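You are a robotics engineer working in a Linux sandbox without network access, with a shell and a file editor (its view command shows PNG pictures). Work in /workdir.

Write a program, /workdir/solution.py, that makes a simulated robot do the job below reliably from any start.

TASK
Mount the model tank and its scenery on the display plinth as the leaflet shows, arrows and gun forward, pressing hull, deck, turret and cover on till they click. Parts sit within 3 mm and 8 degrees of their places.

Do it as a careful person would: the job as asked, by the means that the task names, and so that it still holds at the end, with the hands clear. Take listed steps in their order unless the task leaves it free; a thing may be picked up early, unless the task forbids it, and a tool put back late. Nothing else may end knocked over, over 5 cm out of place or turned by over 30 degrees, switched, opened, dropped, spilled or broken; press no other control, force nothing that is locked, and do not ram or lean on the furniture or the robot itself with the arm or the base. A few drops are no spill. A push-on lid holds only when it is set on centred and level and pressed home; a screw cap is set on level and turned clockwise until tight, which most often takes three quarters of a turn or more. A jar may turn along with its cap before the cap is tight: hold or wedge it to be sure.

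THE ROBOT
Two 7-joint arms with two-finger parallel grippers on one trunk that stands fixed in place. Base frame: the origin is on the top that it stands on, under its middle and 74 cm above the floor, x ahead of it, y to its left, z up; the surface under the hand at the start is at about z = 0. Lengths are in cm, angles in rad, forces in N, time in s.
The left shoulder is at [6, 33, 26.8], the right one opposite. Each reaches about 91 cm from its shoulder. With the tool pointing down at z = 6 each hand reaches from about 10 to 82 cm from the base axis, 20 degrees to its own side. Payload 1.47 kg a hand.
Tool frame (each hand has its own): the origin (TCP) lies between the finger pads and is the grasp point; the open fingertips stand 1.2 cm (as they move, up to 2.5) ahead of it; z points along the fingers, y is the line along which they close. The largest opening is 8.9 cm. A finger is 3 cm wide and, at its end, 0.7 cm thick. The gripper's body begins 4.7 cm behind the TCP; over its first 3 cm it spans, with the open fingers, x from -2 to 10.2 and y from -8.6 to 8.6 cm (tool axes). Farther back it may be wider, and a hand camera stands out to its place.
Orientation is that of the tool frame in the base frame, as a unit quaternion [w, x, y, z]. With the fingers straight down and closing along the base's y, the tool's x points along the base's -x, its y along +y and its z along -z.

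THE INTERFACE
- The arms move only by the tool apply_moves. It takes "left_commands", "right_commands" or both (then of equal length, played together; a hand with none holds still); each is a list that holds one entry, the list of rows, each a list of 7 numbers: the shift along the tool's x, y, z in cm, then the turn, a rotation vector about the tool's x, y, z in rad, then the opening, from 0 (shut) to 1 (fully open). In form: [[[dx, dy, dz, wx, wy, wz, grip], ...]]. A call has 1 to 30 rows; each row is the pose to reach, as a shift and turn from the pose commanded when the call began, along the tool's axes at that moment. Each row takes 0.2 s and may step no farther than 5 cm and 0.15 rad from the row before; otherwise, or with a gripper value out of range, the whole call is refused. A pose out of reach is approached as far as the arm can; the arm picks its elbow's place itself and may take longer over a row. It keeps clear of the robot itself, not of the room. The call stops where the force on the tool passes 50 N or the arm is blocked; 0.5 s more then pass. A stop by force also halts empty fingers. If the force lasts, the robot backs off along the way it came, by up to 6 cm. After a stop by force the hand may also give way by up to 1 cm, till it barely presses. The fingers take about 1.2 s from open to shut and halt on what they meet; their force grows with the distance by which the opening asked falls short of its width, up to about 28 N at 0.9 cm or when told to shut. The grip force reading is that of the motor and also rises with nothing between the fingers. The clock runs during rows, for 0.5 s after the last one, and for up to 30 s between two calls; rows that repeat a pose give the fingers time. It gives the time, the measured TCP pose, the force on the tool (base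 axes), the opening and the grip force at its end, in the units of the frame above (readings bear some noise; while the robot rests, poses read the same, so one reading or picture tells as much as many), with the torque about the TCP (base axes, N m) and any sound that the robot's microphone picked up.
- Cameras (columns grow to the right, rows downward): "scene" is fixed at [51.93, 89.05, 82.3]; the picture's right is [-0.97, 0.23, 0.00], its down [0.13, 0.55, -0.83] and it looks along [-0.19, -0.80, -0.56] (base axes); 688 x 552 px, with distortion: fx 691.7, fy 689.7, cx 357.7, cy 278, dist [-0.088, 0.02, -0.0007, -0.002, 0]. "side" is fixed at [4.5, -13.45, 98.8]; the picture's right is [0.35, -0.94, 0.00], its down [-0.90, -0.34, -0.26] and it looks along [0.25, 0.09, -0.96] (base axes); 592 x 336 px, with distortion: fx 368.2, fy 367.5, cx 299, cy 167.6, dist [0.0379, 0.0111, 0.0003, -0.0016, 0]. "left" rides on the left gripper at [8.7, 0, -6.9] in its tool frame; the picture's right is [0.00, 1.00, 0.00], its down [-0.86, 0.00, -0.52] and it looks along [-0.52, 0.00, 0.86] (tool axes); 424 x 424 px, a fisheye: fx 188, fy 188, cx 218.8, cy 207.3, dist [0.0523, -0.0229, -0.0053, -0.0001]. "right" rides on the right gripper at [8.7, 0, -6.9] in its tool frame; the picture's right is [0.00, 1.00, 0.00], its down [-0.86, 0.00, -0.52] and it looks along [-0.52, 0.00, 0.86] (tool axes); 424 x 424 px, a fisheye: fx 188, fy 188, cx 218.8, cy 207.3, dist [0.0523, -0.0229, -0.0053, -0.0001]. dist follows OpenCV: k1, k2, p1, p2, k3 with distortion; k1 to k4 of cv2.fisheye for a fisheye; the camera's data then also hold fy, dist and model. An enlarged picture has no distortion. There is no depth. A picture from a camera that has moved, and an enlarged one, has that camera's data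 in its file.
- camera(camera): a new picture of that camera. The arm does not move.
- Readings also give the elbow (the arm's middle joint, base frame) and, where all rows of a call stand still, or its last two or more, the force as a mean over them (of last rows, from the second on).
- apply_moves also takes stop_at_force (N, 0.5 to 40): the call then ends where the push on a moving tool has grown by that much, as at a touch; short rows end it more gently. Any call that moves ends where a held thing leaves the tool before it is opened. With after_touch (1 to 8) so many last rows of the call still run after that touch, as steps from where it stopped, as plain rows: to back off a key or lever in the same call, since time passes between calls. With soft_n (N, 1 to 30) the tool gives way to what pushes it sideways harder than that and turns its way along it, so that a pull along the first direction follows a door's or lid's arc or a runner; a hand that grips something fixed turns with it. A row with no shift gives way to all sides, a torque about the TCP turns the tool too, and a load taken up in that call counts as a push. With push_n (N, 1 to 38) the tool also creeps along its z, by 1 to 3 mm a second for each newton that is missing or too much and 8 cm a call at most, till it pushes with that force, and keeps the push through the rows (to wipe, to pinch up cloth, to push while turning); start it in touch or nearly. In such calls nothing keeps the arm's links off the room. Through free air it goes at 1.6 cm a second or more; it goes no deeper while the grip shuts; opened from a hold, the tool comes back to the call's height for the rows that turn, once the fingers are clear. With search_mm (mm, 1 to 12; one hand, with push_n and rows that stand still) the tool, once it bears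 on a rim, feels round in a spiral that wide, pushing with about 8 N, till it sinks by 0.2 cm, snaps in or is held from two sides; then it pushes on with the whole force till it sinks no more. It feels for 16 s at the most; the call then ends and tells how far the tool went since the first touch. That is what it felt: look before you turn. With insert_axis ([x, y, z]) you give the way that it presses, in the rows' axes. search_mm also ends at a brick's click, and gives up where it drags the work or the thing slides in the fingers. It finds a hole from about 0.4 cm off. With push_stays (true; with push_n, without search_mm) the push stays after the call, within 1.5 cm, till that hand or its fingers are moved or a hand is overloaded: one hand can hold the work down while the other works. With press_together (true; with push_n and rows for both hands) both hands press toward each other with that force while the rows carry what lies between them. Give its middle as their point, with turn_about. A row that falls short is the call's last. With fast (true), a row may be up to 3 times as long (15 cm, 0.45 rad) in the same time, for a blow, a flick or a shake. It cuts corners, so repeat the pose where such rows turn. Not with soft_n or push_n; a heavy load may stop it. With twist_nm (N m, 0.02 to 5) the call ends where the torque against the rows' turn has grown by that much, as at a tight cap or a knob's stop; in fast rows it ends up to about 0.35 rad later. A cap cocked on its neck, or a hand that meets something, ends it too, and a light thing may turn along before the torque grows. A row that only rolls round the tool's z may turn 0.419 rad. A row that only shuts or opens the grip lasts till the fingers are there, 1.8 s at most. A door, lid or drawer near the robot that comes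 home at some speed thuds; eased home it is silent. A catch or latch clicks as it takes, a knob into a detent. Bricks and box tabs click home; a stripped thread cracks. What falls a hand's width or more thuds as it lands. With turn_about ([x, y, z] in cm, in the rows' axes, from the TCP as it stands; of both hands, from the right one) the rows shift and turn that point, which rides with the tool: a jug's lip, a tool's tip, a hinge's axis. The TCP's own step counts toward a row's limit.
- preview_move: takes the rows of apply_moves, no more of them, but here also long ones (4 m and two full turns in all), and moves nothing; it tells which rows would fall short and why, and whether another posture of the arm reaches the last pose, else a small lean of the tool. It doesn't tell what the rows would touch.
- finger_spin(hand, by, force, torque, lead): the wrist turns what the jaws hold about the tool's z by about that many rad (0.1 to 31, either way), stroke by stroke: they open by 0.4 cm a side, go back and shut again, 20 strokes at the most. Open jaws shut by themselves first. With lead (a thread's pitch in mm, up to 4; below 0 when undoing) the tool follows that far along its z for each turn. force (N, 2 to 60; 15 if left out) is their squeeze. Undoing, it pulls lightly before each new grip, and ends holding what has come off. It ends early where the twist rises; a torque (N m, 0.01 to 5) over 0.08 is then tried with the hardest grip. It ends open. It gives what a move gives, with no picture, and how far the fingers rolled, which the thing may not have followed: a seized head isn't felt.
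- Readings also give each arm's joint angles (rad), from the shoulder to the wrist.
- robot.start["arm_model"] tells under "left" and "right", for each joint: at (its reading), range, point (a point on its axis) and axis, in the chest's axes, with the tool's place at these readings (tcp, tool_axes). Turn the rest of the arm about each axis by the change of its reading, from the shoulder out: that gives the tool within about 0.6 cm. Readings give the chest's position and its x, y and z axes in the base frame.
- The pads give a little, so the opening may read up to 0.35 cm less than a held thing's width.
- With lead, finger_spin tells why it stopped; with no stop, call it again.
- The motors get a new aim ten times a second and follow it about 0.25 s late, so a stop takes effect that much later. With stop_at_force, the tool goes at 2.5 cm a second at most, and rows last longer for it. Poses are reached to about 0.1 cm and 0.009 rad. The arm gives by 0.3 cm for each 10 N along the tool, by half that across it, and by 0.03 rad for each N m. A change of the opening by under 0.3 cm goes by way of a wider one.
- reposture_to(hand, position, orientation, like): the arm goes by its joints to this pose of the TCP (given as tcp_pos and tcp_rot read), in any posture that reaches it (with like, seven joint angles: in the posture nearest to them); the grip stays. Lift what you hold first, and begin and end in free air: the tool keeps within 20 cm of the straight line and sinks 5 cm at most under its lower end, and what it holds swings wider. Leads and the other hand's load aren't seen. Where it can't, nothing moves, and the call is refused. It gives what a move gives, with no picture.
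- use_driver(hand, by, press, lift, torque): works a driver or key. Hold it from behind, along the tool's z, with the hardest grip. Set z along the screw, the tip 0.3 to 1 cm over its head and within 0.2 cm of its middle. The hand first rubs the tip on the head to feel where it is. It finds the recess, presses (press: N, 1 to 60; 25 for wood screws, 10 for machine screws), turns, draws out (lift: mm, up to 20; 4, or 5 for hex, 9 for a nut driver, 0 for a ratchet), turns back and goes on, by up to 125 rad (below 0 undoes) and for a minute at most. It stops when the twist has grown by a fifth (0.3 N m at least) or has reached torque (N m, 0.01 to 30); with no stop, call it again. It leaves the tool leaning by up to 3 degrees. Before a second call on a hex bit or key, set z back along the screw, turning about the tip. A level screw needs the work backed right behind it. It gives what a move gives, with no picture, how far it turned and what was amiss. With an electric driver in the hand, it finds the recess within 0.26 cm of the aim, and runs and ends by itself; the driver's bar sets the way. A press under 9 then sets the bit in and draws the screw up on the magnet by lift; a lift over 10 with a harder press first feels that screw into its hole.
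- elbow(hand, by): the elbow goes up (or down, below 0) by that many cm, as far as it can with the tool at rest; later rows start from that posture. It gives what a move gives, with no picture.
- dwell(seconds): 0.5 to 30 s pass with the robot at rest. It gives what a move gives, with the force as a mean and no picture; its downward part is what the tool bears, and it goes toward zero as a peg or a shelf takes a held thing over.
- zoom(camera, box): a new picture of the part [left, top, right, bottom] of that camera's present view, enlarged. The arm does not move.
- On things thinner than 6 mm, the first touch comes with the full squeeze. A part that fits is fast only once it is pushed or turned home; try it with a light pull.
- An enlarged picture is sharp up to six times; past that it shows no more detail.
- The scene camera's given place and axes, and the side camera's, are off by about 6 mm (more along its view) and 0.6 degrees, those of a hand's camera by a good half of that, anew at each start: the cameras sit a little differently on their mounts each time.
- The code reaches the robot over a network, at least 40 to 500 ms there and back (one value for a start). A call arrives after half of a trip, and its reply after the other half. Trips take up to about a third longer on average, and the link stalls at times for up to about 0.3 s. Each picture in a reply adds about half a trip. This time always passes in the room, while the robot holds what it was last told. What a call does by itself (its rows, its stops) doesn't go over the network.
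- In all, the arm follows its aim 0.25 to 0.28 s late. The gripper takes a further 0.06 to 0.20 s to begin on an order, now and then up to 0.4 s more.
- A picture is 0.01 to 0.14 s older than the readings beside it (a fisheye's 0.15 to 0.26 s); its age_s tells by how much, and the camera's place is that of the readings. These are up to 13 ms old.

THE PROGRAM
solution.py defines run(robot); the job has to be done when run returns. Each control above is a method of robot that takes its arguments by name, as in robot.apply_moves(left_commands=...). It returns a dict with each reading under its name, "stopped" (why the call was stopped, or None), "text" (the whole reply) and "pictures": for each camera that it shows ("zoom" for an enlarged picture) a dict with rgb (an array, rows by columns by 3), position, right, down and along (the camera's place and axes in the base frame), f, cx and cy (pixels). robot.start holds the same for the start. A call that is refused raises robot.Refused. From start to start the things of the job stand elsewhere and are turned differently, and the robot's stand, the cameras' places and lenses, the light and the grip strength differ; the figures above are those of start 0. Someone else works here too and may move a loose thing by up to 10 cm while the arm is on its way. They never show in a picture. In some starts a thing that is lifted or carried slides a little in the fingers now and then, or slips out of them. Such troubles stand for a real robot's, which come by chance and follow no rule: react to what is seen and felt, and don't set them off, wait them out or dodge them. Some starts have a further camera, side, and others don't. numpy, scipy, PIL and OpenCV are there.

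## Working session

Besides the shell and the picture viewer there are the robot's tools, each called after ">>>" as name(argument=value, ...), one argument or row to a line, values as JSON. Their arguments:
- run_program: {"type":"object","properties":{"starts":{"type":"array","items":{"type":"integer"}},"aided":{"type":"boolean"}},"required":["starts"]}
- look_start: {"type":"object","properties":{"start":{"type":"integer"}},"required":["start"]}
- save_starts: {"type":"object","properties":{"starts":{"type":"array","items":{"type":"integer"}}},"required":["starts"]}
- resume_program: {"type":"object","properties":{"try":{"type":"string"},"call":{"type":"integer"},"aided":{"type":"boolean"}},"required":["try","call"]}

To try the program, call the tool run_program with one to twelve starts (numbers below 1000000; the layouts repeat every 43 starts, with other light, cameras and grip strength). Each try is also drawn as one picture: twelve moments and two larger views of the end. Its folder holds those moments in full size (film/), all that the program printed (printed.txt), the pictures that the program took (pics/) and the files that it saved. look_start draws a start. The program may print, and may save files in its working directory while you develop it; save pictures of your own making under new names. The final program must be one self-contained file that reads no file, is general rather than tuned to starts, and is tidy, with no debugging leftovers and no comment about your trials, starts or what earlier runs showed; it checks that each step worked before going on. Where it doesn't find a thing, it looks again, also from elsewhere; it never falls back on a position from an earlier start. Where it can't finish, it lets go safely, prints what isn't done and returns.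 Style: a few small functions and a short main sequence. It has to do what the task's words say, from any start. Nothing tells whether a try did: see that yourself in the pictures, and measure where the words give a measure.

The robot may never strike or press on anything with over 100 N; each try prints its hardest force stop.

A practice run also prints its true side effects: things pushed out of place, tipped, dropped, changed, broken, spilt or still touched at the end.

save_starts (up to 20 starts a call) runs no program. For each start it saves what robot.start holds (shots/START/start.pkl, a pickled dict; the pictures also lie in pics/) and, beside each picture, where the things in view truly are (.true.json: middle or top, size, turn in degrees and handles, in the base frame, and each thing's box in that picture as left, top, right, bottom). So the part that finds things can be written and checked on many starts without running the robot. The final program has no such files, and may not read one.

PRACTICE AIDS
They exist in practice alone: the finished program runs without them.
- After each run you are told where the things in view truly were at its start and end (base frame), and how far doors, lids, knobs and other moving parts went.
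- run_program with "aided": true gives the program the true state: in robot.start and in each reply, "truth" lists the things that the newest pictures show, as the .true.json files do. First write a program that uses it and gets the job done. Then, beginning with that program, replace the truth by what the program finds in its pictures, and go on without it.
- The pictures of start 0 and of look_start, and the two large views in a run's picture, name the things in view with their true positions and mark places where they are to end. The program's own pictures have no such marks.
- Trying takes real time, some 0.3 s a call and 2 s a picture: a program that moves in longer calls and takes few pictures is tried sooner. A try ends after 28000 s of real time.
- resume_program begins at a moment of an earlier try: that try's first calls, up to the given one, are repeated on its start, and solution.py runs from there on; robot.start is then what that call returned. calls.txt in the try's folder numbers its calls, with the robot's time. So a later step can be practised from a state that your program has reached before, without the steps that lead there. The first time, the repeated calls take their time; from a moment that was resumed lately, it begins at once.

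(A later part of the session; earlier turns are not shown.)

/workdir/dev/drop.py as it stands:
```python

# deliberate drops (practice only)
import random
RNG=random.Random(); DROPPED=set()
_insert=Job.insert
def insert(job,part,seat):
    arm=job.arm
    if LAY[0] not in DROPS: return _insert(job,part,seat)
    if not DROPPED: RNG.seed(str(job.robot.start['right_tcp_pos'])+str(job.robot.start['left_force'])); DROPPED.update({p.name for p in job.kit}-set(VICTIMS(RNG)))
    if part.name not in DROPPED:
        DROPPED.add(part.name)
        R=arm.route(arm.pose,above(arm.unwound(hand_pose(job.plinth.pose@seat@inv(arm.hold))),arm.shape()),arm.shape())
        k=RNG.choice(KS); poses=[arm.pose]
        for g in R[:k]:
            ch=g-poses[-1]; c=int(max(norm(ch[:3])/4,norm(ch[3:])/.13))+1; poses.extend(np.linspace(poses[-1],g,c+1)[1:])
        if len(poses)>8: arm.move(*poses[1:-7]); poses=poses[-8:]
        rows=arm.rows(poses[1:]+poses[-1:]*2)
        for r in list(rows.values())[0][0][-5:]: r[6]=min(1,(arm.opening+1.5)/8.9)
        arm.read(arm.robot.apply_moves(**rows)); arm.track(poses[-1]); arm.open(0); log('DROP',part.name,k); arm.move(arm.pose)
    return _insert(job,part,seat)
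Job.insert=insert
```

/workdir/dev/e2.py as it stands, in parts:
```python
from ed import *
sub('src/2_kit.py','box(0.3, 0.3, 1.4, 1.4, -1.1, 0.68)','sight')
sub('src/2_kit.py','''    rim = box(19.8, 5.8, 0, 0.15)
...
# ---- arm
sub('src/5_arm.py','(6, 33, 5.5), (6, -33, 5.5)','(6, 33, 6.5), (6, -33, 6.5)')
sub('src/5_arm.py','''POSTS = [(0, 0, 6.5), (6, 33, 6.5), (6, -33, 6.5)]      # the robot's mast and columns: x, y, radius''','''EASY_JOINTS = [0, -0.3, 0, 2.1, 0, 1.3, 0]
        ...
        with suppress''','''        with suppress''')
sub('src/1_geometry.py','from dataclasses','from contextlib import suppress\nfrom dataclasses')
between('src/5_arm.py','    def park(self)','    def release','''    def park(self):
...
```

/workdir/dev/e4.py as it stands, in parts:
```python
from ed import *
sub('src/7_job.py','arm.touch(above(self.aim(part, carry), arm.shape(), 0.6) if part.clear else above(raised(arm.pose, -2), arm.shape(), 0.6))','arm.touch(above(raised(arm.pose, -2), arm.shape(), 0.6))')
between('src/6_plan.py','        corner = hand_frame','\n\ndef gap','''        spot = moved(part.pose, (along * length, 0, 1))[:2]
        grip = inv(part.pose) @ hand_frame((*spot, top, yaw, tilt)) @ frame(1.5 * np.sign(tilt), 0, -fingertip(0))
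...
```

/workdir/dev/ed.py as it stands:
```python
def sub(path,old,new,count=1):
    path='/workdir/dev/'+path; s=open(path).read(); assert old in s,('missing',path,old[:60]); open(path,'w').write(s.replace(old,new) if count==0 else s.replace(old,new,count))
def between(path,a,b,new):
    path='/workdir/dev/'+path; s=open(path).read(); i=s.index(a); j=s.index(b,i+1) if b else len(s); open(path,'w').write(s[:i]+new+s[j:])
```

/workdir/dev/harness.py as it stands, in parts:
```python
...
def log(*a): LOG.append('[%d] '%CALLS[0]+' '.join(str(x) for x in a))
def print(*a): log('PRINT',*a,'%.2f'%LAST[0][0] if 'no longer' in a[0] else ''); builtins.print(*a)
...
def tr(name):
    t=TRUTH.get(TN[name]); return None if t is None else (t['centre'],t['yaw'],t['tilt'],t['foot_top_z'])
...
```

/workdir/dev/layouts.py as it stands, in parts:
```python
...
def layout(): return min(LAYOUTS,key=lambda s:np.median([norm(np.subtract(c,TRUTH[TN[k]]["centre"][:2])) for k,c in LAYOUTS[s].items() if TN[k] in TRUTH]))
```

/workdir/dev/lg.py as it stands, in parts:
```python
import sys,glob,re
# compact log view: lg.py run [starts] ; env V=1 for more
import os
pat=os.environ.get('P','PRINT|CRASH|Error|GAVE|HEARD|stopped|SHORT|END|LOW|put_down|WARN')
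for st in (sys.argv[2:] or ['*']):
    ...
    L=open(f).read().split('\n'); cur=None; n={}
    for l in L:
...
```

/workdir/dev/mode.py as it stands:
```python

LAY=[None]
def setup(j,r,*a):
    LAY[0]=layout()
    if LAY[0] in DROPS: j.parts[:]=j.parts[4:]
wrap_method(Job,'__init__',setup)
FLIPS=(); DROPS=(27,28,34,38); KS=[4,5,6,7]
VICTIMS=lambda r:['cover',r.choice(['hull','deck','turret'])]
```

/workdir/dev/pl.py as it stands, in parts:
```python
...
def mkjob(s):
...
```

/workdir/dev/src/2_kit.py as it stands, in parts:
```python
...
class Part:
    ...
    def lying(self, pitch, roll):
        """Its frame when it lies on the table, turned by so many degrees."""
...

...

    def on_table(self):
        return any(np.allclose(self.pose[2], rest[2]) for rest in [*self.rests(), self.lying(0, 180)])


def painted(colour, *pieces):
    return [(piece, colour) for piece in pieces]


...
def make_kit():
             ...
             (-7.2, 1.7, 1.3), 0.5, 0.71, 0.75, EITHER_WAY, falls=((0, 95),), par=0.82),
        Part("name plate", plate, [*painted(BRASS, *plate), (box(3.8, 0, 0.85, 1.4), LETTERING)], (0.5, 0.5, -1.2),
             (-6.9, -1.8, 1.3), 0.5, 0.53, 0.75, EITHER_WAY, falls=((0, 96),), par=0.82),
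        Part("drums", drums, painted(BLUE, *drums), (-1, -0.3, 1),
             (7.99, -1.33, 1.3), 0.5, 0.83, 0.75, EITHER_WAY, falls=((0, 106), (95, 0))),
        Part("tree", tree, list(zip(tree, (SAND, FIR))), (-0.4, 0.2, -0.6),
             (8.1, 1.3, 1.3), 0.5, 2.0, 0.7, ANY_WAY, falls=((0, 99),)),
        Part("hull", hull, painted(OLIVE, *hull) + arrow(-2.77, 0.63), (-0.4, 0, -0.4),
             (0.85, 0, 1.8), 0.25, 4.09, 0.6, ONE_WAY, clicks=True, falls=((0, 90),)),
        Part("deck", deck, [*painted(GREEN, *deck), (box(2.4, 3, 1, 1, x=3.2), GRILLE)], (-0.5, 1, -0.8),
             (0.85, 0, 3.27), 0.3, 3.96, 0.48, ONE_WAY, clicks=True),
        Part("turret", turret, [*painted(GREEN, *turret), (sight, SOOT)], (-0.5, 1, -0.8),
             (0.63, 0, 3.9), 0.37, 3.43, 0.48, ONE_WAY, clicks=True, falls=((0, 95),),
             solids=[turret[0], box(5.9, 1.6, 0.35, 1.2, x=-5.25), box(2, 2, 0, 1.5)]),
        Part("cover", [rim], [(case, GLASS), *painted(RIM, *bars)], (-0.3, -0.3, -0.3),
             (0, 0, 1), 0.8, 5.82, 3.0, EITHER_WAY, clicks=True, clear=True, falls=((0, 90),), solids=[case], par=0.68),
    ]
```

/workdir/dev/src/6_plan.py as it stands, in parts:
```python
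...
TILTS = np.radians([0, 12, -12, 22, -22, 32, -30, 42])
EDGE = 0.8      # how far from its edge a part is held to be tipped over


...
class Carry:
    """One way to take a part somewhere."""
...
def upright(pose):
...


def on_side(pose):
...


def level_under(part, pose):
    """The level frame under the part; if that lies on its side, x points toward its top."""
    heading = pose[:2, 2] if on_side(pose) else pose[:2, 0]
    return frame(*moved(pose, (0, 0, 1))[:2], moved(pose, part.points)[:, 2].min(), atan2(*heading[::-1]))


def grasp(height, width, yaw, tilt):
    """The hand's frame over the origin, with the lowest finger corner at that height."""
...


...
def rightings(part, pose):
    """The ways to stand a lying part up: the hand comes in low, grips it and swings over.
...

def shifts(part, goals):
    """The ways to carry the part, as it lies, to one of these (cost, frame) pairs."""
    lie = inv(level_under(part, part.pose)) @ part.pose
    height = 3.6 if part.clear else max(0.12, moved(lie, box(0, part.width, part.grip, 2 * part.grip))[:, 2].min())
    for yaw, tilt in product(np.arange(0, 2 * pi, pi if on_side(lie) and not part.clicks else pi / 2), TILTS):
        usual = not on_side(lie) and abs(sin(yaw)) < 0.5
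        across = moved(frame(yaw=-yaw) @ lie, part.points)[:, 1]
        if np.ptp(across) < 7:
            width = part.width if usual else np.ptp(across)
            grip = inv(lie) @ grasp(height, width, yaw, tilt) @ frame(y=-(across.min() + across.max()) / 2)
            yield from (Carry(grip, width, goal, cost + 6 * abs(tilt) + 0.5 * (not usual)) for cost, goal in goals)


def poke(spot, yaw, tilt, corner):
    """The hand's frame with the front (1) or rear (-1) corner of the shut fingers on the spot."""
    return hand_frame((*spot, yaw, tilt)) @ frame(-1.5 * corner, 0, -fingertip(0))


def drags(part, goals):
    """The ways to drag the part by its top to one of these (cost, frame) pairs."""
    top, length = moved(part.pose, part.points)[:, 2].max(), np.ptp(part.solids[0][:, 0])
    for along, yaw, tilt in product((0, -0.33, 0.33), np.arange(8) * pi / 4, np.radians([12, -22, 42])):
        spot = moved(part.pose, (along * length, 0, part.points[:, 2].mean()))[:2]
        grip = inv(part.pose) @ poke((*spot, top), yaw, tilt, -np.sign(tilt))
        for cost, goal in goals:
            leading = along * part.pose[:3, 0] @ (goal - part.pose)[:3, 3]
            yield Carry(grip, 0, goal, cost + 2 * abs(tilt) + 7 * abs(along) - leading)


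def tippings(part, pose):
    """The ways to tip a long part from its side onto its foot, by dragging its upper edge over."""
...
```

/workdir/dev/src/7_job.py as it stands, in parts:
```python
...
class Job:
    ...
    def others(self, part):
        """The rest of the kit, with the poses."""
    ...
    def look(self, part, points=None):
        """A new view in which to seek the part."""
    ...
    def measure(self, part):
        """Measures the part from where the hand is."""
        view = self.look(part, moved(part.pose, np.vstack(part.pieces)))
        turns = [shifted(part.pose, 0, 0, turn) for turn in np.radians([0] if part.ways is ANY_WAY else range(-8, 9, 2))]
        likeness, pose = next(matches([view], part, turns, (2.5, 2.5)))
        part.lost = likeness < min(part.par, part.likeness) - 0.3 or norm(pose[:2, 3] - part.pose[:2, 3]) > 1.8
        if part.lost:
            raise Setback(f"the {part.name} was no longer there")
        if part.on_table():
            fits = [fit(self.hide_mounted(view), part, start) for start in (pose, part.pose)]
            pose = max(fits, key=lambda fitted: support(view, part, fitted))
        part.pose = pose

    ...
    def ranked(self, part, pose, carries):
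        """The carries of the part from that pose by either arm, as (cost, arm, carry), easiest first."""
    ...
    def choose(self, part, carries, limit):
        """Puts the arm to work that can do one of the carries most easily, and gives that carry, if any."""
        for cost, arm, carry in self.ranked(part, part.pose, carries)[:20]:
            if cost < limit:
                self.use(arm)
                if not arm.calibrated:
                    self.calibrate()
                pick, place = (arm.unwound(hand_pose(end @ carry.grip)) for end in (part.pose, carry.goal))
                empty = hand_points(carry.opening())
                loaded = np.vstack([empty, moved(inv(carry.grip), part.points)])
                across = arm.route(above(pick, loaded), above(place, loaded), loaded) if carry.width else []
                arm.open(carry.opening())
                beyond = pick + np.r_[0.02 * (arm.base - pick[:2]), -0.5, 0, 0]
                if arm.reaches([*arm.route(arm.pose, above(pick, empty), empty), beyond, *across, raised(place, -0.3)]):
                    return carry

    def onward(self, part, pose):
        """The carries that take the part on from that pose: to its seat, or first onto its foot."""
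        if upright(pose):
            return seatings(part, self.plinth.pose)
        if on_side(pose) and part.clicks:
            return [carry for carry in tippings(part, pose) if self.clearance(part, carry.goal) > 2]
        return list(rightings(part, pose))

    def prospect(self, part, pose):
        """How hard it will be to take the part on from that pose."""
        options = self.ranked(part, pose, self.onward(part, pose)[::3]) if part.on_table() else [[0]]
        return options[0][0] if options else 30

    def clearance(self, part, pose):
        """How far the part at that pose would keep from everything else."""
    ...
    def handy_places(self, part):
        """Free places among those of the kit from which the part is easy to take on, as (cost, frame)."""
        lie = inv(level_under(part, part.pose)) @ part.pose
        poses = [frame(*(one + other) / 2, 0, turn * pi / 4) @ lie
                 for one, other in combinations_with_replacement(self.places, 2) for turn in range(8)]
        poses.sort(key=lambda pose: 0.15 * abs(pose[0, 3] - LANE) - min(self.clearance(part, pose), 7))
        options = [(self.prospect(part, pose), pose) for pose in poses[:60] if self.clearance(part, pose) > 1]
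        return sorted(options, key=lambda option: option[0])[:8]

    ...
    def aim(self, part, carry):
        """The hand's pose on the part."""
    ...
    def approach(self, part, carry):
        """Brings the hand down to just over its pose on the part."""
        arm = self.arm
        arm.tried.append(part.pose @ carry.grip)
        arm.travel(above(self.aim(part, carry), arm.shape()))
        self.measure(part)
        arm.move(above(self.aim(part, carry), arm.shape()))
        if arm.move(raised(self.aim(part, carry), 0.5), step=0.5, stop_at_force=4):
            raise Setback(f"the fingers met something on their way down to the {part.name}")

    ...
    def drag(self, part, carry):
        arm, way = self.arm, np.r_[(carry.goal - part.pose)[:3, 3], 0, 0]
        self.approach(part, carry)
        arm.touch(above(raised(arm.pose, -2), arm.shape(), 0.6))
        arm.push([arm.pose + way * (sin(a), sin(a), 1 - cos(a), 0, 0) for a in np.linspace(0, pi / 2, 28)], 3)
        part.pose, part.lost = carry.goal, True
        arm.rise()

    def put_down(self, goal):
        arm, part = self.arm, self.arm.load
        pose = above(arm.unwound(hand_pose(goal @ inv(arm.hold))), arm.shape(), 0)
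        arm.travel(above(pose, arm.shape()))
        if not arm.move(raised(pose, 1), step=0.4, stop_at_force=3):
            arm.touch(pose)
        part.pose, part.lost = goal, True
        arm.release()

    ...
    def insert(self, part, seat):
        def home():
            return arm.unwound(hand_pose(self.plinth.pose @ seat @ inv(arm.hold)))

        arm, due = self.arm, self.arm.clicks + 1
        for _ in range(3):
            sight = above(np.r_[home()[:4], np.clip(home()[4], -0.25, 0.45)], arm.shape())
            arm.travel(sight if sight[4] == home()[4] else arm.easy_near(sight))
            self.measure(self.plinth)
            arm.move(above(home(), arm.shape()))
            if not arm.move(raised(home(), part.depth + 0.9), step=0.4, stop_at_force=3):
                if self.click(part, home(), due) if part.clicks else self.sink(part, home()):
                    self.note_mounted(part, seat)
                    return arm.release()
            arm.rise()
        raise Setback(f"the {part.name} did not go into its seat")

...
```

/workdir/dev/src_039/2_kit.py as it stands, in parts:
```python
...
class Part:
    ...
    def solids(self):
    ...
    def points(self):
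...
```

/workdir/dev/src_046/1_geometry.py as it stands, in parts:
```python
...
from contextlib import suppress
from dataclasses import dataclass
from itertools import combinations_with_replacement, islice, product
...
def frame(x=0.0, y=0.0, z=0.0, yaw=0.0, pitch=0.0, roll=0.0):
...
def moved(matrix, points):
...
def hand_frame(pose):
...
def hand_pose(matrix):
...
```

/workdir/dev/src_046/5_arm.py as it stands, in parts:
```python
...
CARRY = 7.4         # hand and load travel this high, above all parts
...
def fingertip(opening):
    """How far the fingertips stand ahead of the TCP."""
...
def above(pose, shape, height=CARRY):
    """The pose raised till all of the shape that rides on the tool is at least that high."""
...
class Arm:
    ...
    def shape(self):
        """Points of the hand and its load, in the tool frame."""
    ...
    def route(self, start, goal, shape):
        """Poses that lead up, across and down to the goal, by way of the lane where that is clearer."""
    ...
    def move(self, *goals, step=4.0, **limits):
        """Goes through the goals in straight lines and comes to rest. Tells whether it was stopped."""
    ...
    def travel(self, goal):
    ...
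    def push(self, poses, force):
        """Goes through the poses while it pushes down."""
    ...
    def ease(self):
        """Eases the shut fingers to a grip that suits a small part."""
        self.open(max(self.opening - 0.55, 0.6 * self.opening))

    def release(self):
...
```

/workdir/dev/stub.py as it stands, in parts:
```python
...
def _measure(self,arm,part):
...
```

```bash
cd /workdir/dev; grep -h "picked w" ../runs/04[3-7]*/log.txt | awk '$4>3.2{d=$4-$6-0.55; n++; s+=d; q+=d*d; if(d<m)m=d} END{print n,s/n,sqrt(q/n-s*s/n/n),m}'
cat > /tmp/e.py <<'E'
from ed import *
K='src/2_kit.py'; P='src/6_plan.py'; J='src/7_job.py'; A='src/5_arm.py'
sub(K,', clicks=True, falls=((0, 90),)),',', clicks=True),')
sub(K,'clicks=True, falls=((0, 95),),','clicks=True,')
sub(K,'''clicks=True, clear=True, falls=((0, 90),), solids=[case], par=0.68),''','''clicks=True, clear=True,
             falls=((0, 90), (0, 180)), solids=[case], par=0.68),''')
between(K,'    def on_table','\n\ndef painted','''    def on_table(self):
        rests = *self.rests(), *(self.lying(pitch, 0) for pitch in (90, 180, 270))
        return any(np.allclose(self.pose[2], rest[2]) for rest in rests)

    def top(self):
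        return moved(self.pose, self.points)[:, 2].max()
''')
sub(P,"EDGE = 0.8      # how far from its edge a part is held to be tipped over\n","")
sub(P,'''def level_under''','''def on_end(part, pose):
    return part.clear and abs(pose[2, 0]) > 0.7


def hover(part, pose, shape):
    """The hand's pose raised clear of the part and of all others."""
    return above(pose, shape, max(CARRY, part.top() + 1.6))


def level_under''')
between(P,'def poke','def gap','''def drags(part, goals):
    """The ways to drag the part by its top to one of these (cost, frame) pairs."""
    length = np.ptp(part.solids[0][:, 0])
    for along, yaw, tilt in product((0, -0.33, 0.33), np.arange(8) * pi / 4, np.radians([12, -22, 42])):
        spot = moved(part.pose, (along * length, 0, part.points[:, 2].mean()))[:2]
        grip = inv(part.pose) @ hand_frame((*spot, part.top(), yaw, tilt)) @ frame(1.5 * np.sign(tilt), 0, -fingertip(0))
        for cost, goal in goals:
            leading = along * part.pose[:3, 0] @ (goal - part.pose)[:3, 3]
            yield Carry(grip, 0, goal, cost + 2 * abs(tilt) + 7 * abs(along) - leading)


''')
sub(P,'def shifts','''def swings(part, pose):
    """The ways to give the cover a quarter turn: from its side or its top onto an end, and from there onto its foot."""
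    middle = part.points.mean(0)
    for face, yaw, turn in product(range(1 if on_end(part, pose) else 4), (0, pi), range(8)):
        grip = frame(*middle, roll=face * pi / 2) @ frame(*-middle) @ grasp(part.grip, part.width, yaw, pi / 4)
        if (pose @ grip)[2, 2] < -0.5:
            goal = hand_frame((0, 0, 0, turn * pi / 4, -hand_pose(pose @ grip)[4])) @ inv(grip)
            goal[:3, 3] += *moved(pose - goal, middle)[:2], -moved(goal, part.points)[:, 2].min()
            yield Carry(grip, part.width, goal, 0)


def shifts''')
between(J,'        if on_side(pose) and part.clicks:','    def prospect','''        if not part.clear:
            return list(rightings(part, pose))
        return [replace(carry, cost=on_end(part, carry.goal) and self.prospect(part, carry.goal))
                for carry in swings(part, pose) if self.clearance(part, carry.goal) > 2]

''')
sub('src/1_geometry.py','import dataclass','import dataclass, replace')
sub(J,'arm.route(arm.pose, above(pick, empty), empty)','arm.route(arm.pose, hover(part, pick, empty), empty)')
sub(J,'''        arm.travel(above(self.aim(part, carry), arm.shape()))
        self.measure(part)
        arm.move(above(self.aim(part, carry), arm.shape()))
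''','''        arm.travel(hover(part, self.aim(part, carry), arm.shape()))
        self.measure(part)
        arm.move(hover(part, self.aim(part, carry), arm.shape()))
''')
sub(J,'''        """Measures the part from where the hand is."""
''','''        """Measures the part from where the hand is."""
        if on_end(part, part.pose):     # it has just been set there
            return
''')
sub(J,'''        part.pose, part.lost = goal, True
        arm.release()''','''        part.pose, part.lost = goal, not on_end(part, goal)
        arm.release()''')
sub(J,'arm.push([arm.pose + way * (sin(a), sin(a), 1 - cos(a), 0, 0) for a in np.linspace(0, pi / 2, 28)], 3)','arm.push(np.linspace(arm.pose, arm.pose + way, 24), 3)')
sub(J,'self.plinth.pose @ seat @ inv(arm.hold)','self.plinth.pose @ seat @ frame(ahead) @ inv(arm.hold)')
sub(J,'''        for _ in range(3):
            sight''','''        for ahead in 0, 0.3, -0.3:
            sight''')
sub(A,'self.opening - 0.55','self.opening - 0.62')
E
PYTHONPATH=. python3 /tmp/e.py; grep -n "arm.push" src_046/7_job.py; ./build.sh harness.py layouts.py mode.py flip.py drop.py
cat > q1.py <<'E'
from pl import *
import time
for lay,pl,rest in ((27,(31.9,-22.1,26),1),(34,(32.7,12.4,0),2),(38,(36.7,0,119),1),(36,(26.7,15,-6),1),(28,(40,10,44),2)):
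    j=mkjob(lay); p=j.parts[7]
    for q in j.parts[:7]: j.seats[q]=frame(*q.seat)
    p.pose=frame(*pl[:2],0,np.radians(pl[2]))@p.rests()[rest]; t=time.time()
    for step in range(4):
        if upright(p.pose): break
        o=j.ranked(p,p.pose,j.onward(p,p.pose)); name='onward'
        if not o or o[0][0]>9: o=j.ranked(p,p.pose,shifts(p,j.handy_places(p))); name='shift'
        c,a,k=o[0]; print(lay,name,a.side,round(c,1),hand_pose(p.pose@k.grip).round(1),hand_pose(k.goal@k.grip).round(1),p.on_table(),round(time.time()-t,1)); p.pose=k.goal
E
python3 q1.py
```

```text
264 -0.00030303 0.00514036 -0.07
288:        arm.push(np.linspace(arm.pose, arm.pose + np.r_[(carry.goal - part.pose)[:3, 3], 0, 0], 20), 3)
1251 sol.py
27 shift right 0.9 [ 32.7 -23.8   5.7   0.5   0. ] [ 27.3 -60.3   5.7  -1.6   0. ] True 10.9
27 onward right 0.3 [ 27.3 -60.3   5.6  -1.6   0.8] [ 29.9 -60.3   9.9   0.   -0.8] True 11.1
27 onward right 0.2 [ 27.3 -63.    9.9  -1.6  -0.8] [ 27.3 -60.3   5.6  -1.6   0.8] True 11.1
34 onward right 1.5 [32.7 12.4  5.6  3.1  0.8] [32.7  9.7  9.9 -1.6 -0.8] True 0.2
34 onward left 1.1 [32.7 15.1  9.9  1.6 -0.8] [32.7 12.4  5.6 -0.   0.8] True 0.2
38 onward right 0.6 [38.4  0.9  5.6 -1.1  0.8] [38.4  3.6  9.9  1.6 -0.8] True 0.1
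38 onward right 0.3 [35.7  0.9  9.9 -3.1 -0.8] [38.4  0.9  5.6  1.6  0.8] True 0.1
36 onward right 1.6 [26.5 13.1  5.6  3.   0.8] [28.4 11.2  9.9 -0.8 -0.8] True 0.2
36 onward left 1.3 [28.4 15.   9.9  0.8 -0.8] [26.5 13.1  5.6 -0.   0.8] True 0.2
28 onward left 2.9 [40.  10.   5.6  0.8  0.8] [40.  12.7  9.9  1.6 -0.8] True 0.1
28 onward right 1.7 [40.   7.3  9.9 -1.6 -0.8] [40.  10.   5.6  1.6  0.8] True 0.1
```

```bash
cd /workdir/dev; cat > /tmp/e.py <<'E'
from ed import *
J='src/7_job.py'
sub(J,'if not arm.calibrated:','if not arm.calibrated and not on_end(part, part.pose):')
sub(J,'''        options = [(self.prospect(part, pose), pose) for pose in poses[:60] if self.clearance(part, pose) > 1]''','''        options = [(self.prospect(part, pose) + 0.01 * norm(pose - part.pose), pose)
                   for pose in poses[:60] if self.clearance(part, pose) > 1]''')
E
PYTHONPATH=. python3 /tmp/e.py
cat > flip.py <<'E'

# deliberate flips of the cover (practice only)
_init=Job.__init__; FLIP=set()
def init(job,robot):
    _init(job,robot)
    if layout() in FLIPS: job.parts[:]=job.parts[7:]; FLIP.update(job.parts)
Job.__init__=init
_advance=Job.advance; _measure=Job.measure
Job.measure=lambda job,part: None if part in FLIP else _measure(job,part)
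def advance(job,part):
    if part in FLIP and not on_end(part,part.pose):
        R=part.rests()[1+LAY[0]%2]; part.pose=part.pose@frame(*-moved(R,(0,0,2.9))[:2])@R; log('FLIP',part.name)
    _advance(job,part)
    if LAY[0] not in FLIPS: return
    job.arm.look()
    if part.lost and tr(part.name)[2]>45 or part.tries>4: FLIP.discard(part)
    log('now',tr(part.name))
Job.advance=advance
E
sed -i 's/^FLIPS=.*/FLIPS=(0,1,2,3,5,8,9,10); DROPS=(34,38); KS=[4,5,6,7]/' mode.py; sed -i "s/^VICTIMS=.*/VICTIMS=lambda r:['cover']/" mode.py; ./build.sh harness.py layouts.py mode.py flip.py drop.py
```

```text
1252 sol.py
```

>>> run_program(
  starts=[0,1,2,3,5,8,9,10],
  aided=true,
)

```text
start 0: the program ran to its end; ended at 390 s after 175 calls; force stops 0; side effects: none; picture: runs/048_start0/film.png
truly, at the start (base frame, cm): display plinth middle [29.6, -13.4, 1.2], turned -180.0 degrees; miniature brick wall middle [33.8, 7.0, 1.2], turned -139.0 degrees; name plate middle [43.3, -4.6, 1.0], turned -153.0 degrees; miniature fir tree middle [48.4, -7.3, 2.1], turned 88.0 degrees; miniature oil drums middle [19.9, -2.7, 0.9], turned -32.0 degrees; tracked lower hull middle [8.2, -18.5, 0.9], turned 90.0 degrees; model deck middle [22.1, -27.9, 0.5], turned -56.0 degrees; model turret middle [43.6, -27.7, 0.7], turned 40.0 degrees; clear display cover middle [18.4, 11.4, 2.9], turned -53.0 degrees; display case leaflet middle [64.4, -8.6, 13.3], turned -89.0 degrees; toy tank carton middle [67.0, 29.1, 15.0], turned -92.0 degrees
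truly, at the end (base frame, cm): display plinth middle [29.6, -13.4, 1.2], turned -179.0 degrees; miniature brick wall middle [33.8, 7.0, 1.2], turned -139.0 degrees; name plate middle [43.3, -4.6, 1.0], turned -153.0 degrees; miniature fir tree middle [48.4, -7.3, 2.1], turned 88.0 degrees; miniature oil drums middle [19.9, -2.7, 0.9], turned -32.0 degrees; tracked lower hull middle [8.2, -18.5, 0.9], turned 90.0 degrees; model deck middle [22.1, -27.9, 0.5], turned -56.0 degrees; model turret middle [43.6, -27.7, 0.7], turned 40.0 degrees; clear display cover middle [29.6, -13.4, 3.9], turned -179.0 degrees; toy tank carton middle [67.0, 29.1, 15.0], turned -92.0 degrees; commander figure middle [45.0, 46.0, 1.7], turned -90.0 degrees
solution.py:1298: UserWarning: Gimbal lock detected. Setting third angle to zero since it is not possible to uniquely determine all angles.
  if after: after(self,r,*a,**k)
All parts are mounted.

start 1: the program ran to its end; ended at 509 s after 225 calls; force stops 0; side effects: none; picture: runs/048_start1/film.png
truly, at the start (base frame, cm): display plinth middle [15.2, -11.3, 1.2], turned 155.0 degrees; miniature brick wall middle [42.4, -27.4, 1.2], turned -60.0 degrees; name plate middle [46.4, -36.4, 1.0], turned -130.0 degrees; miniature fir tree middle [29.2, -8.9, 2.1], turned 65.0 degrees; miniature oil drums middle [30.8, -1.8, 0.9], turned 91.0 degrees; tracked lower hull middle [24.6, -32.4, 0.9], turned 32.0 degrees; model deck middle [37.1, -25.6, 0.5], turned 87.0 degrees; model turret middle [42.8, -13.0, 0.7], turned -113.0 degrees; clear display cover middle [29.2, 21.3, 2.9], turned 143.0 degrees; display case leaflet middle [62.4, -10.9, 13.3], turned -92.0 degrees; toy tank carton middle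 [67.0, 29.1, 15.0], turned -92.0 degrees
truly, at the end (base frame, cm): display plinth middle [15.1, -11.3, 1.2], turned 156.0 degrees; miniature brick wall middle [42.4, -27.4, 1.2], turned -60.0 degrees; name plate middle [46.4, -36.4, 1.0], turned -130.0 degrees; miniature fir tree middle [29.2, -8.9, 2.1], turned 65.0 degrees; miniature oil drums middle [30.8, -1.8, 0.9], turned 91.0 degrees; tracked lower hull middle [24.6, -32.4, 0.9], turned 32.0 degrees; model deck middle [37.1, -25.6, 0.5], turned 87.0 degrees; model turret middle [42.8, -13.0, 0.7], turned -113.0 degrees; clear display cover middle [15.1, -11.3, 3.9], turned 156.0 degrees; toy tank carton middle [67.0, 29.1, 15.0], turned -92.0 degrees
solution.py:1298: UserWarning: Gimbal lock detected. Setting third angle to zero since it is not possible to uniquely determine all angles.
  if after: after(self,r,*a,**k)
Setback: the cover was no longer there.
Setback: the left arm fell short.
All parts are mounted.

start 2: the program ran to its end; ended at 528 s after 203 calls; force stops 0; side effects: none; picture: runs/048_start2/film.png
truly, at the start (base frame, cm): display plinth middle [19.4, -0.6, 1.2], turned -179.0 degrees; miniature brick wall middle [10.5, -21.1, 1.2], turned 31.0 degrees; name plate middle [42.6, -13.5, 1.0], turned 53.0 degrees; miniature fir tree middle [50.0, -14.1, 2.1], turned 50.0 degrees; miniature oil drums middle [37.1, -14.3, 0.9], turned -108.0 degrees; tracked lower hull middle [22.8, -22.6, 0.9], turned 94.0 degrees; model deck middle [37.5, -22.7, 0.5], turned -86.0 degrees; model turret middle [28.6, -11.7, 0.7], turned -30.0 degrees; clear display cover middle [30.8, 21.2, 2.9], turned -67.0 degrees; toy tank carton middle [67.0, 29.1, 15.0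], turned -92.0 degrees; display case leaflet middle [64.7, -13.3, 13.3], turned -90.0 degrees; toy tank carton middle [67.0, 29.5, 5.0], turned -89.0 degrees
truly, at the end (base frame, cm): display plinth middle [19.6, -0.5, 1.2], turned -180.0 degrees; miniature brick wall middle [10.5, -21.1, 1.2], turned 31.0 degrees; name plate middle [42.6, -13.5, 1.0], turned 53.0 degrees; miniature fir tree middle [50.0, -14.1, 2.1], turned 50.0 degrees; miniature oil drums middle [37.1, -14.3, 0.9], turned -108.0 degrees; tracked lower hull middle [22.8, -22.6, 0.9], turned 94.0 degrees; model deck middle [37.5, -22.7, 0.5], turned -86.0 degrees; model turret middle [28.6, -11.7, 0.7], turned -30.0 degrees; clear display cover middle [19.6, -0.5, 3.9], turned -180.0 degrees; toy tank carton middle [67.0, 29.1, 15.0], turned -92.0 degrees; commander figure middle [45.0, 46.0, 1.7], turned -90.0 degrees
solution.py:1298: UserWarning: Gimbal lock detected. Setting third angle to zero since it is not possible to uniquely determine all angles.
  if after: after(self,r,*a,**k)
All parts are mounted.

start 3: the program ran to its end; ended at 712 s after 300 calls; force stops 0; side effects: none; picture: runs/048_start3/film.png
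truly, at the start (base frame, cm): display plinth middle [18.0, -11.3, 1.2], turned 54.0 degrees; miniature brick wall middle [40.2, -36.6, 1.2], turned 9.0 degrees; name plate middle [35.9, 14.4, 1.0], turned 114.0 degrees; miniature fir tree middle [34.3, -3.7, 2.1], turned 149.0 degrees; miniature oil drums middle [36.3, -30.4, 0.9], turned 63.0 degrees; tracked lower hull middle [20.2, -29.2, 0.9], turned -102.0 degrees; model deck middle [32.9, -13.5, 0.5], turned 120.0 degrees; model turret middle [44.3, -18.9, 0.7], turned 92.0 degrees; clear display cover middle [19.4, 18.0, 2.9], turned 86.0 degrees; display case leaflet middle [58.3, -7.1, 13.3], turned -92.0 degrees; toy tank carton middle [62.0, 29.1, 15.0], turned -92.0 degrees; toy tank carton middle [62.0, 29.5, 5.0], turned -89.0 degrees
truly, at the end (base frame, cm): display plinth middle [18.2, -11.2, 1.2], turned 54.0 degrees; miniature brick wall middle [40.2, -36.6, 1.2], turned 9.0 degrees; name plate middle [35.9, 14.4, 1.0], turned 114.0 degrees; miniature fir tree middle [34.3, -3.7, 2.1], turned 149.0 degrees; miniature oil drums middle [36.3, -30.4, 0.9], turned 63.0 degrees; tracked lower hull middle [20.2, -29.2, 0.9], turned -102.0 degrees; model deck middle [32.9, -13.5, 0.5], turned 120.0 degrees; model turret middle [44.3, -18.9, 0.7], turned 92.0 degrees; clear display cover middle [18.2, -11.2, 3.9], turned -126.0 degrees; toy tank carton middle [62.0, 29.1, 15.0], turned -92.0 degrees; toy tank leaflet middle [58.9, 65.5, 13.3], turned -90.0 degrees; commander figure middle [40.0, 46.0, 1.7], turned -90.0 degrees
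solution.py:1298: UserWarning: Gimbal lock detected. Setting third angle to zero since it is not possible to uniquely determine all angles.
  if after: after(self,r,*a,**k)
Setback: the cover slipped out of the fingers.
All parts are mounted.

start 5: the program ran to its end; ended at 503 s after 226 calls; force stops 0; side effects: none; picture: runs/048_start5/film.png
truly, at the start (base frame, cm): display plinth middle [30.7, -9.5, 1.2], turned 40.0 degrees; miniature brick wall middle [39.8, 3.3, 1.2], turned 38.0 degrees; name plate middle [27.6, -28.7, 1.0], turned 94.0 degrees; miniature fir tree middle [46.4, -20.8, 2.1], turned 124.0 degrees; miniature oil drums middle [48.3, 9.1, 0.9], turned 47.0 degrees; tracked lower hull middle [20.5, -25.5, 0.9], turned -75.0 degrees; model deck middle [36.5, -27.7, 0.5], turned -76.0 degrees; model turret middle [47.0, -32.3, 0.7], turned -109.0 degrees; clear display cover middle [27.1, 22.0, 2.9], turned 40.0 degrees; toy tank carton middle [67.0, 29.1, 15.0], turned -92.0 degrees; display case leaflet middle [64.0, -12.9, 13.3], turned -92.0 degrees; toy tank carton middle [67.0, 29.5, 5.0], turned -89.0 degrees; commander figure middle [45.0, 46.0, 1.7], turned -90.0 degrees; turret roof middle [36.5, 45.1, 0.8], turned -84.0 degrees
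truly, at the end (base frame, cm): display plinth middle [30.7, -9.4, 1.2], turned 40.0 degrees; miniature brick wall middle [39.8, 3.3, 1.2], turned 38.0 degrees; name plate middle [27.6, -28.7, 1.0], turned 94.0 degrees; miniature fir tree middle [46.4, -20.8, 2.1], turned 124.0 degrees; miniature oil drums middle [48.3, 9.1, 0.9], turned 47.0 degrees; tracked lower hull middle [20.5, -25.5, 0.9], turned -75.0 degrees; model deck middle [36.5, -27.7, 0.5], turned -76.0 degrees; model turret middle [47.0, -32.3, 0.7], turned -109.0 degrees; clear display cover middle [30.7, -9.4, 3.9], turned -140.0 degrees; toy tank carton middle [67.0, 29.1, 15.0], turned -92.0 degrees; commander figure middle [45.0, 46.0, 1.7], turned -90.0 degrees
solution.py:1298: UserWarning: Gimbal lock detected. Setting third angle to zero since it is not possible to uniquely determine all angles.
  if after: after(self,r,*a,**k)
Setback: the cover slipped out of the fingers.
All parts are mounted.

start 8: the program ran to its end; ended at 565 s after 251 calls; force stops 0; side effects: none; picture: runs/048_start8/film.png
truly, at the start (base frame, cm): display plinth middle [27.2, -6.6, 1.2], turned -97.0 degrees; miniature brick wall middle [45.6, 15.1, 1.2], turned -115.0 degrees; name plate middle [43.7, 5.4, 1.0], turned 83.0 degrees; miniature fir tree middle [34.2, 16.3, 2.1], turned -7.0 degrees; miniature oil drums middle [50.4, 4.9, 0.9], turned 111.0 degrees; tracked lower hull middle [34.4, -22.9, 0.9], turned -15.0 degrees; model deck middle [38.7, -9.1, 0.5], turned 61.0 degrees; model turret middle [39.6, -34.0, 0.7], turned 30.0 degrees; clear display cover middle [30.0, 9.1, 2.9], turned 4.0 degrees; toy tank carton middle [67.0, 29.1, 15.0], turned -92.0 degrees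; toy tank carton middle [67.0, 29.5, 5.0], turned -89.0 degrees; display case leaflet middle [64.2, -9.9, 13.3], turned -91.0 degrees; commander figure middle [45.0, 46.0, 1.7], turned -90.0 degrees; turret roof middle [36.5, 45.1, 0.8], turned -84.0 degrees; toy turret middle [27.0, 45.1, 1.0], turned -95.0 degrees
truly, at the end (base frame, cm): display plinth middle [27.1, -6.6, 1.2], turned -97.0 degrees; miniature brick wall middle [45.6, 15.1, 1.2], turned -115.0 degrees; name plate middle [43.7, 5.4, 1.0], turned 83.0 degrees; miniature fir tree middle [41.1, 17.0, 0.8], turned -113.0 degrees; miniature oil drums middle [50.4, 4.9, 0.9], turned 111.0 degrees; tracked lower hull middle [34.4, -22.9, 0.9], turned -15.0 degrees; model deck middle [38.7, -9.1, 0.5], turned 61.0 degrees; model turret middle [39.6, -34.0, 0.7], turned 30.0 degrees; clear display cover middle [27.1, -6.6, 3.9], turned -97.0 degrees; toy tank carton middle [67.0, 29.1, 15.0], turned -92.0 degrees; commander figure middle [45.0, 46.0, 1.7], turned -90.0 degrees
solution.py:1298: UserWarning: Gimbal lock detected. Setting third angle to zero since it is not possible to uniquely determine all angles.
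  if after: after(self,r,*a,**k)
All parts are mounted.

start 9: the program ran to its end; ended at 471 s after 222 calls; force stops 0; side effects: none; picture: runs/048_start9/film.png
truly, at the start (base frame, cm): display plinth middle [17.6, -6.8, 1.2], turned -2.0 degrees; miniature brick wall middle [35.1, 1.1, 1.2], turned 36.0 degrees; name plate middle [23.3, -16.9, 1.0], turned -103.0 degrees; miniature fir tree middle [27.2, 3.1, 2.1], turned 71.0 degrees; miniature oil drums middle [29.7, -13.8, 0.9], turned -156.0 degrees; tracked lower hull middle [28.5, -27.2, 0.9], turned -77.0 degrees; model deck middle [45.6, -7.4, 0.5], turned 166.0 degrees; model turret middle [44.7, -26.4, 0.7], turned 84.0 degrees; clear display cover middle [28.9, 12.4, 2.9], turned 167.0 degrees; display case leaflet middle [64.2, -8.3, 13.3], turned -92.0 degrees; toy tank carton middle [67.0, 29.1, 15.0], turned -92.0 degrees; toy tank carton middle [67.0, 29.5, 5.0], turned -89.0 degrees
truly, at the end (base frame, cm): display plinth middle [17.5, -6.9, 1.2], turned -2.0 degrees; miniature brick wall middle [35.1, 1.1, 1.2], turned 36.0 degrees; name plate middle [23.3, -16.9, 1.0], turned -103.0 degrees; miniature fir tree middle [27.2, 3.1, 2.1], turned 71.0 degrees; miniature oil drums middle [29.7, -13.8, 0.9], turned -156.0 degrees; tracked lower hull middle [28.5, -27.2, 0.9], turned -77.0 degrees; model deck middle [45.6, -7.4, 0.5], turned 166.0 degrees; model turret middle [44.7, -26.4, 0.7], turned 84.0 degrees; clear display cover middle [17.5, -6.9, 3.9], turned -2.0 degrees; toy tank carton middle [67.0, 29.1, 15.0], turned -92.0 degrees; commander figure middle [45.0, 46.0, 1.7], turned -90.0 degrees
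Setback: the cover slipped out of the fingers.
solution.py:1298: UserWarning: Gimbal lock detected. Setting third angle to zero since it is not possible to uniquely determine all angles.
  if after: after(self,r,*a,**k)
All parts are mounted.

start 10: the program ran to its end; ended at 625 s after 275 calls; force stops 0; side effects: none; picture: runs/048_start10/film.png
truly, at the start (base frame, cm): display plinth middle [29.1, 2.0, 1.2], turned 171.0 degrees; miniature brick wall middle [31.3, -10.8, 1.2], turned -102.0 degrees; name plate middle [29.5, -19.5, 1.0], turned 154.0 degrees; miniature fir tree middle [27.2, -25.7, 2.1], turned -160.0 degrees; miniature oil drums middle [42.6, -9.3, 0.9], turned -54.0 degrees; tracked lower hull middle [56.2, -33.1, 0.9], turned -7.0 degrees; model deck middle [39.9, -19.1, 0.5], turned -25.0 degrees; model turret middle [43.9, -34.0, 0.7], turned 109.0 degrees; clear display cover middle [39.8, 18.6, 2.9], turned 151.0 degrees; toy tank carton middle [67.0, 29.1, 15.0], turned -92.0 degrees; display case leaflet middle [63.0, -5.1, 13.3], turned -89.0 degrees; toy tank carton middle [67.0, 29.5, 5.0], turned -89.0 degrees
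truly, at the end (base frame, cm): display plinth middle [29.0, 2.0, 1.2], turned 171.0 degrees; miniature brick wall middle [31.3, -10.8, 1.2], turned -102.0 degrees; name plate middle [29.5, -19.5, 1.0], turned 154.0 degrees; miniature fir tree middle [27.2, -25.7, 2.1], turned -160.0 degrees; miniature oil drums middle [42.6, -9.3, 0.9], turned -54.0 degrees; tracked lower hull middle [56.2, -33.1, 0.9], turned -7.0 degrees; model deck middle [39.9, -19.1, 0.5], turned -25.0 degrees; model turret middle [43.9, -34.0, 0.7], turned 109.0 degrees; clear display cover middle [29.0, 2.0, 3.9], turned 171.0 degrees; toy tank carton middle [67.0, 29.1, 15.0], turned -92.0 degrees; commander figure middle [45.0, 46.0, 1.7], turned -90.0 degrees
solution.py:1298: UserWarning: Gimbal lock detected. Setting third angle to zero since it is not possible to uniquely determine all angles.
  if after: after(self,r,*a,**k)
Setback: the left arm fell short.
Setback: the fingers did not close on the cover.
Setback: the cover was no longer there.
All parts are mounted.
```

```bash
cd /workdir/dev; P='PRINT|CRASH|Error|GAVE|HEARD|stopped|SHORT|END|WARN|now|FLIP' N=7 W=130 python3 lg.py 48
```

```text
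## 048_start0 wiggles cover:1
   [49] FLIP cover
   [77] now ([18.2, 11.3, 9.9], 45.0, 90, [0.0, 19.8])
   [93] now ([18.2, 11.3, 2.9], -90.0, 90, [0.0, 5.8])
   [117] now ([18.4, 10.9, 9.9], 60.0, 90, [0.0, 19.8])
   [132] now ([18.2, 11.1, 2.9], -90.0, 0, [0.0, 5.8])
   [162] now ([29.6, -13.4, 3.9], -179.0, 0, [1.0, 6.8])
   [164] PRINT All parts are mounted. 
   [164] END real 327 cpu 47 pics 46
## 048_start1 wiggles 
   [49] FLIP cover
   [79] now ([29.2, 20.8, 9.9], 90.0, 90, [0.0, 19.8])
   [97] now ([29.3, 21.0, 2.9], -90.0, 180, [0.0, 5.9])
   [124] PRINT Setback: the cover was no longer there. 0.51
   [127] left [42.17 44.9 42.27] F [0.3, 0.0, -0.3] w 8.19 None ['SHORT']
   [127] PRINT Setback: the left arm fell short. 
   [131] WARN untangled left
   [156] now ([28.3, 12.9, 9.9], 90.0, 90, [0.0, 19.8])
   [174] now ([28.3, 13.0, 2.9], 90.0, 0, [0.0, 5.8])
   [204] now ([15.1, -11.3, 3.9], 156.0, 0, [1.0, 6.8])
   [207] PRINT All parts are mounted. 
   [207] END real 388 cpu 52 pics 56
## 048_start2 wiggles 
   [48] FLIP cover
   [63] WARN elbow right [34.97, -33.35, 33.47] [31.02, 21.62, 9.71] [-0.185, 1.288, 1.299, 2.002, -1.018, 0.482, -0.538]
   [64] WARN elbow right [35.0, -32.96, 33.44] [30.99, 21.67, 9.67] [-0.187, 1.292, 1.295, 2.004, -1.021, 0.471, -0.539]
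   [65] WARN elbow right [35.33, -32.8, 31.61] [31.04, 21.6, 5.99] [-0.161, 1.342, 1.227, 1.984, -1.08, 0.426, -0.545]
   [66] WARN elbow right [35.41, -32.85, 31.39] [31.03, 21.58, 5.54] [-0.155, 1.347, 1.216, 1.981, -1.086, 0.419, -0.546]
   [67] WARN elbow right [35.41, -32.85, 31.39] [31.02, 21.58, 5.58] [-0.155, 1.347, 1.216, 1.983, -1.084, 0.419, -0.546]
   [68] WARN elbow right [35.41, -32.85, 31.39] [31.02, 21.58, 5.58] [-0.155, 1.347, 1.216, 1.983, -1.084, 0.419, -0.546]
   [69] WARN elbow right [35.36, -33.05, 32.18] [31.03, 21.55, 6.37] [-0.164, 1.335, 1.232, 1.99, -1.073, 0.429, -0.545]
   [78] now ([30.8, 21.6, 9.9], -45.0, 90, [0.0, 19.8])
   [95] now ([30.9, 21.6, 2.9], 90.0, 90, [0.0, 5.8])
   [130] WARN elbow left [-4.61, 60.11, 33.44] [30.88, 20.84, 13.02] [1.016, -1.354, -1.482, 2.939, -0.75, 0.881, -1.077]
   [137] now ([30.7, 21.2, 9.9], -43.0, 90, [0.0, 19.8])
   [154] now ([30.9, 21.6, 2.9], -135.0, 0, [0.0, 5.8])
   [183] now ([19.6, -0.5, 3.9], -180.0, 0, [1.0, 6.8])
   [186] PRINT All parts are mounted. 
   [186] END real 396 cpu 48 pics 52
## 048_start3 wiggles cover:1
   [80] FLIP cover
   [107] now ([29.9, -33.1, 2.9], 91.0, 0, [0.0, 5.8])
   [118] FLIP cover
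   [133] now ([29.9, -32.5, 2.9], 90.0, 0, [0.0, 5.8])
   [140] FLIP cover
   [155] now ([30.0, -32.6, 9.9], -90.0, 90, [0.0, 19.8])
   [172] now ([29.9, -32.5, 2.9], 90.0, 180, [0.0, 5.8])
   [185] WARN elbow right [-13.72, -12.01, 33.95] [29.96, -32.71, 24.0] [-0.665, -1.412, 1.054, 2.698, 0.33, 1.358, 1.232]
   [197] right [ 29.99 -32.52 13.05] F [-0.6, 0.4, 0.5] w 5.14 stopped in row 1 (right hand): the held thing left the tool; the comma
   [197] PRINT Setback: the cover slipped out of the fingers. 
   [230] now ([29.8, -33.3, 9.9], 90.0, 90, [0.0, 19.8])
   [247] now ([29.8, -36.5, 2.9], 90.0, 0, [0.0, 5.8])
   [283] now ([18.2, -11.2, 3.9], -126.0, 0, [1.0, 6.8])
   [285] PRINT All parts are mounted. 
   [285] END real 573 cpu 113 pics 83
## 048_start5 wiggles 
   [49] FLIP cover
   [79] now ([27.2, 21.8, 9.9], -135.0, 90, [0.0, 19.8])
   [91] WARN elbow left [-10.34, 57.31, 31.96] [27.59, 21.87, 12.86] [0.789, -1.415, -1.45, 3.04, -0.73, 0.995, -1.147]
   [96] now ([27.5, 21.8, 2.9], -90.0, 180, [0.0, 5.8])
   [117] WARN elbow left [-10.79, 56.61, 33.58] [27.35, 21.83, 12.78] [0.77, -1.365, -1.422, 3.053, -0.672, 0.963, -1.192]
   [124] now ([27.4, 21.8, 9.9], -135.0, 90, [0.0, 19.8])
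   [140] now ([27.5, 21.7, 2.9], -90.0, 0, [0.0, 5.8])
   [172] right [27.4 21.75 12.6 ] F [0.2, -0.2, 0.1] w 5.19 stopped in row 7 (right hand): the held thing left the tool; the comma 
   [172] PRINT Setback: the cover slipped out of the fingers. 
   [182] WARN elbow right [-15.89, -52.37, 32.25] [13.88, -70.03, 30.18] [-2.543, 1.501, 2.316, 2.039, -1.11, 2.18, 1.072]
   [183] WARN elbow right [-15.76, -52.47, 32.61] [14.06, -70.0, 30.09] [-2.541, 1.501, 2.314, 2.042, -1.11, 2.176, 1.073]
   [205] now ([30.7, -9.4, 3.9], -140.0, 0, [1.0, 6.8])
   [208] PRINT All parts are mounted. 
   [208] END real 402 cpu 53 pics 57
## 048_start8 wiggles 
   [48] FLIP cover
   [77] now ([30.3, 8.7, 9.9], 0.0, 90, [0.0, 19.8])
   [86] now ([25.9, 12.4, 13.9], -134.0, 30, [6.3, 21.4])
   [93] FLIP cover
   [108] now ([23.3, 8.5, 9.9], -45.0, 90, [0.0, 19.8])
   [126] now ([23.3, 8.6, 2.9], -135.0, 90, [0.0, 5.8])
   [142] now ([22.4, 10.0, 2.9], -135.0, 90, [0.0, 5.8])
   [166] WARN elbow left [17.25, 59.89, 33.05] [22.91, 9.83, 9.6] [1.791, -1.344, -1.627, 2.747, -0.756, 0.99, -1.297]
   [168] WARN elbow left [17.47, 59.61, 33.12] [21.89, 9.28, 9.62] [1.798, -1.339, -1.628, 2.773, -0.766, 0.962, -1.274]
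   [169] WARN elbow left [18.71, 59.04, 33.53] [21.9, 9.25, 6.09] [1.848, -1.311, -1.768, 2.763, -0.852, 0.881, -1.309]
   [171] WARN elbow left [18.85, 59.21, 33.25] [21.96, 9.49, 5.65] [1.847, -1.309, -1.785, 2.761, -0.862, 0.876, -1.319]
   [172] WARN elbow left [18.85, 59.21, 33.25] [21.96, 9.49, 5.66] [1.847, -1.309, -1.785, 2.761, -0.86, 0.878, -1.319]
   [173] WARN elbow left [18.85, 59.21, 33.25] [21.96, 9.49, 5.66] [1.847, -1.309, -1.785, 2.761, -0.862, 0.878, -1.319]
   [174] WARN elbow left [18.54, 59.2, 33.33] [21.94, 9.41, 6.32] [1.84, -1.311, -1.758, 2.766, -0.845, 0.888, -1.312]
   [182] now ([23.0, 10.0, 9.9], 92.0, 90, [0.0, 19.8])
   [199] now ([22.7, 9.9, 2.9], -180.0, 0, [0.0, 5.8])
   [231] PRINT All parts are mounted. 
   [231] END real 464 cpu 74 pics 62
## 048_start9 wiggles 
   [48] FLIP cover
   [70] right [28.51 12.29 13.01] F [0.4, 0.9, 0.4] w 5.22 stopped in row 7 (right hand): the held thing left the tool; the comma 
   [70] PRINT Setback: the cover slipped out of the fingers. 
   [79] FLIP cover
   [83] WARN elbow right [35.14, -31.4, 33.19] [26.69, 11.92, 6.11] [-0.126, 1.297, 1.293, 1.789, -0.513, 1.213, -1.672]
   [84] WARN elbow right [35.07, -31.5, 33.03] [26.67, 11.9, 5.6] [-0.124, 1.302, 1.285, 1.787, -0.518, 1.206, -1.677]
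   [85] WARN elbow right [35.04, -31.32, 33.08] [26.69, 11.9, 5.61] [-0.126, 1.299, 1.285, 1.792, -0.522, 1.203, -1.676]
   [86] WARN elbow right [35.04, -31.32, 33.08] [26.69, 11.9, 5.61] [-0.126, 1.299, 1.285, 1.792, -0.522, 1.203, -1.676]
   [87] WARN elbow right [34.83, -31.78, 33.58] [26.66, 11.85, 6.33] [-0.131, 1.29, 1.295, 1.796, -0.513, 1.21, -1.67]
   [96] now ([26.8, 11.8, 9.9], 180.0, 90, [0.0, 19.8])
   [115] now ([26.6, 11.9, 2.9], 0.0, 180, [0.0, 5.8])
   [156] now ([26.7, 11.7, 9.9], -180.0, 90, [0.0, 19.8])
   [173] now ([26.6, 11.7, 2.9], 45.0, 0, [0.0, 5.8])
   [202] now ([17.5, -6.9, 3.9], -2.0, 0, [1.0, 6.8])
   [204] PRINT All parts are mounted. 
   [204] END real 380 cpu 53 pics 55
## 048_start10 wiggles cover:1
   [48] FLIP cover
   [78] now ([39.8, 18.7, 9.9], 180.0, 90, [0.0, 19.8])
   [79] left [42.25 40.38 36.77] F [0.6, -0.5, -0.3] w 6.56 None ['SHORT']
   [79] PRINT Setback: the left arm fell short. 
   [83] WARN untangled left
   [94] FLIP cover
   [113] PRINT Setback: the fingers did not close on the cover. 
   [126] FLIP cover
   [144] now ([39.0, 31.5, 9.9], 0.0, 90, [0.0, 19.8])
   [163] now ([39.2, 31.4, 2.9], -90.0, 90, [0.0, 5.8])
   [175] PRINT Setback: the cover was no longer there. 0.70
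   [203] now ([38.5, 30.9, 9.9], -46.0, 90, [0.0, 19.8])
   [220] now ([38.7, 31.1, 2.9], -90.0, 0, [0.0, 5.8])
   [252] now ([29.0, 2.0, 3.9], 171.0, 0, [1.0, 6.8])
   [254] WARN elbow right [-15.5, -52.62, 31.72] [13.62, -69.94, 30.05] [0.614, -1.532, -0.808, 2.039, -1.121, 2.21, 1.084]
   [255] WARN elbow right [-15.18, -53.1, 31.91] [13.98, -69.96, 30.07] [0.623, -1.52, -0.813, 2.039, -1.124, 2.206, 1.089]
   [255] PRINT All parts are mounted. 
   [255] END real 496 cpu 75 pics 67
```

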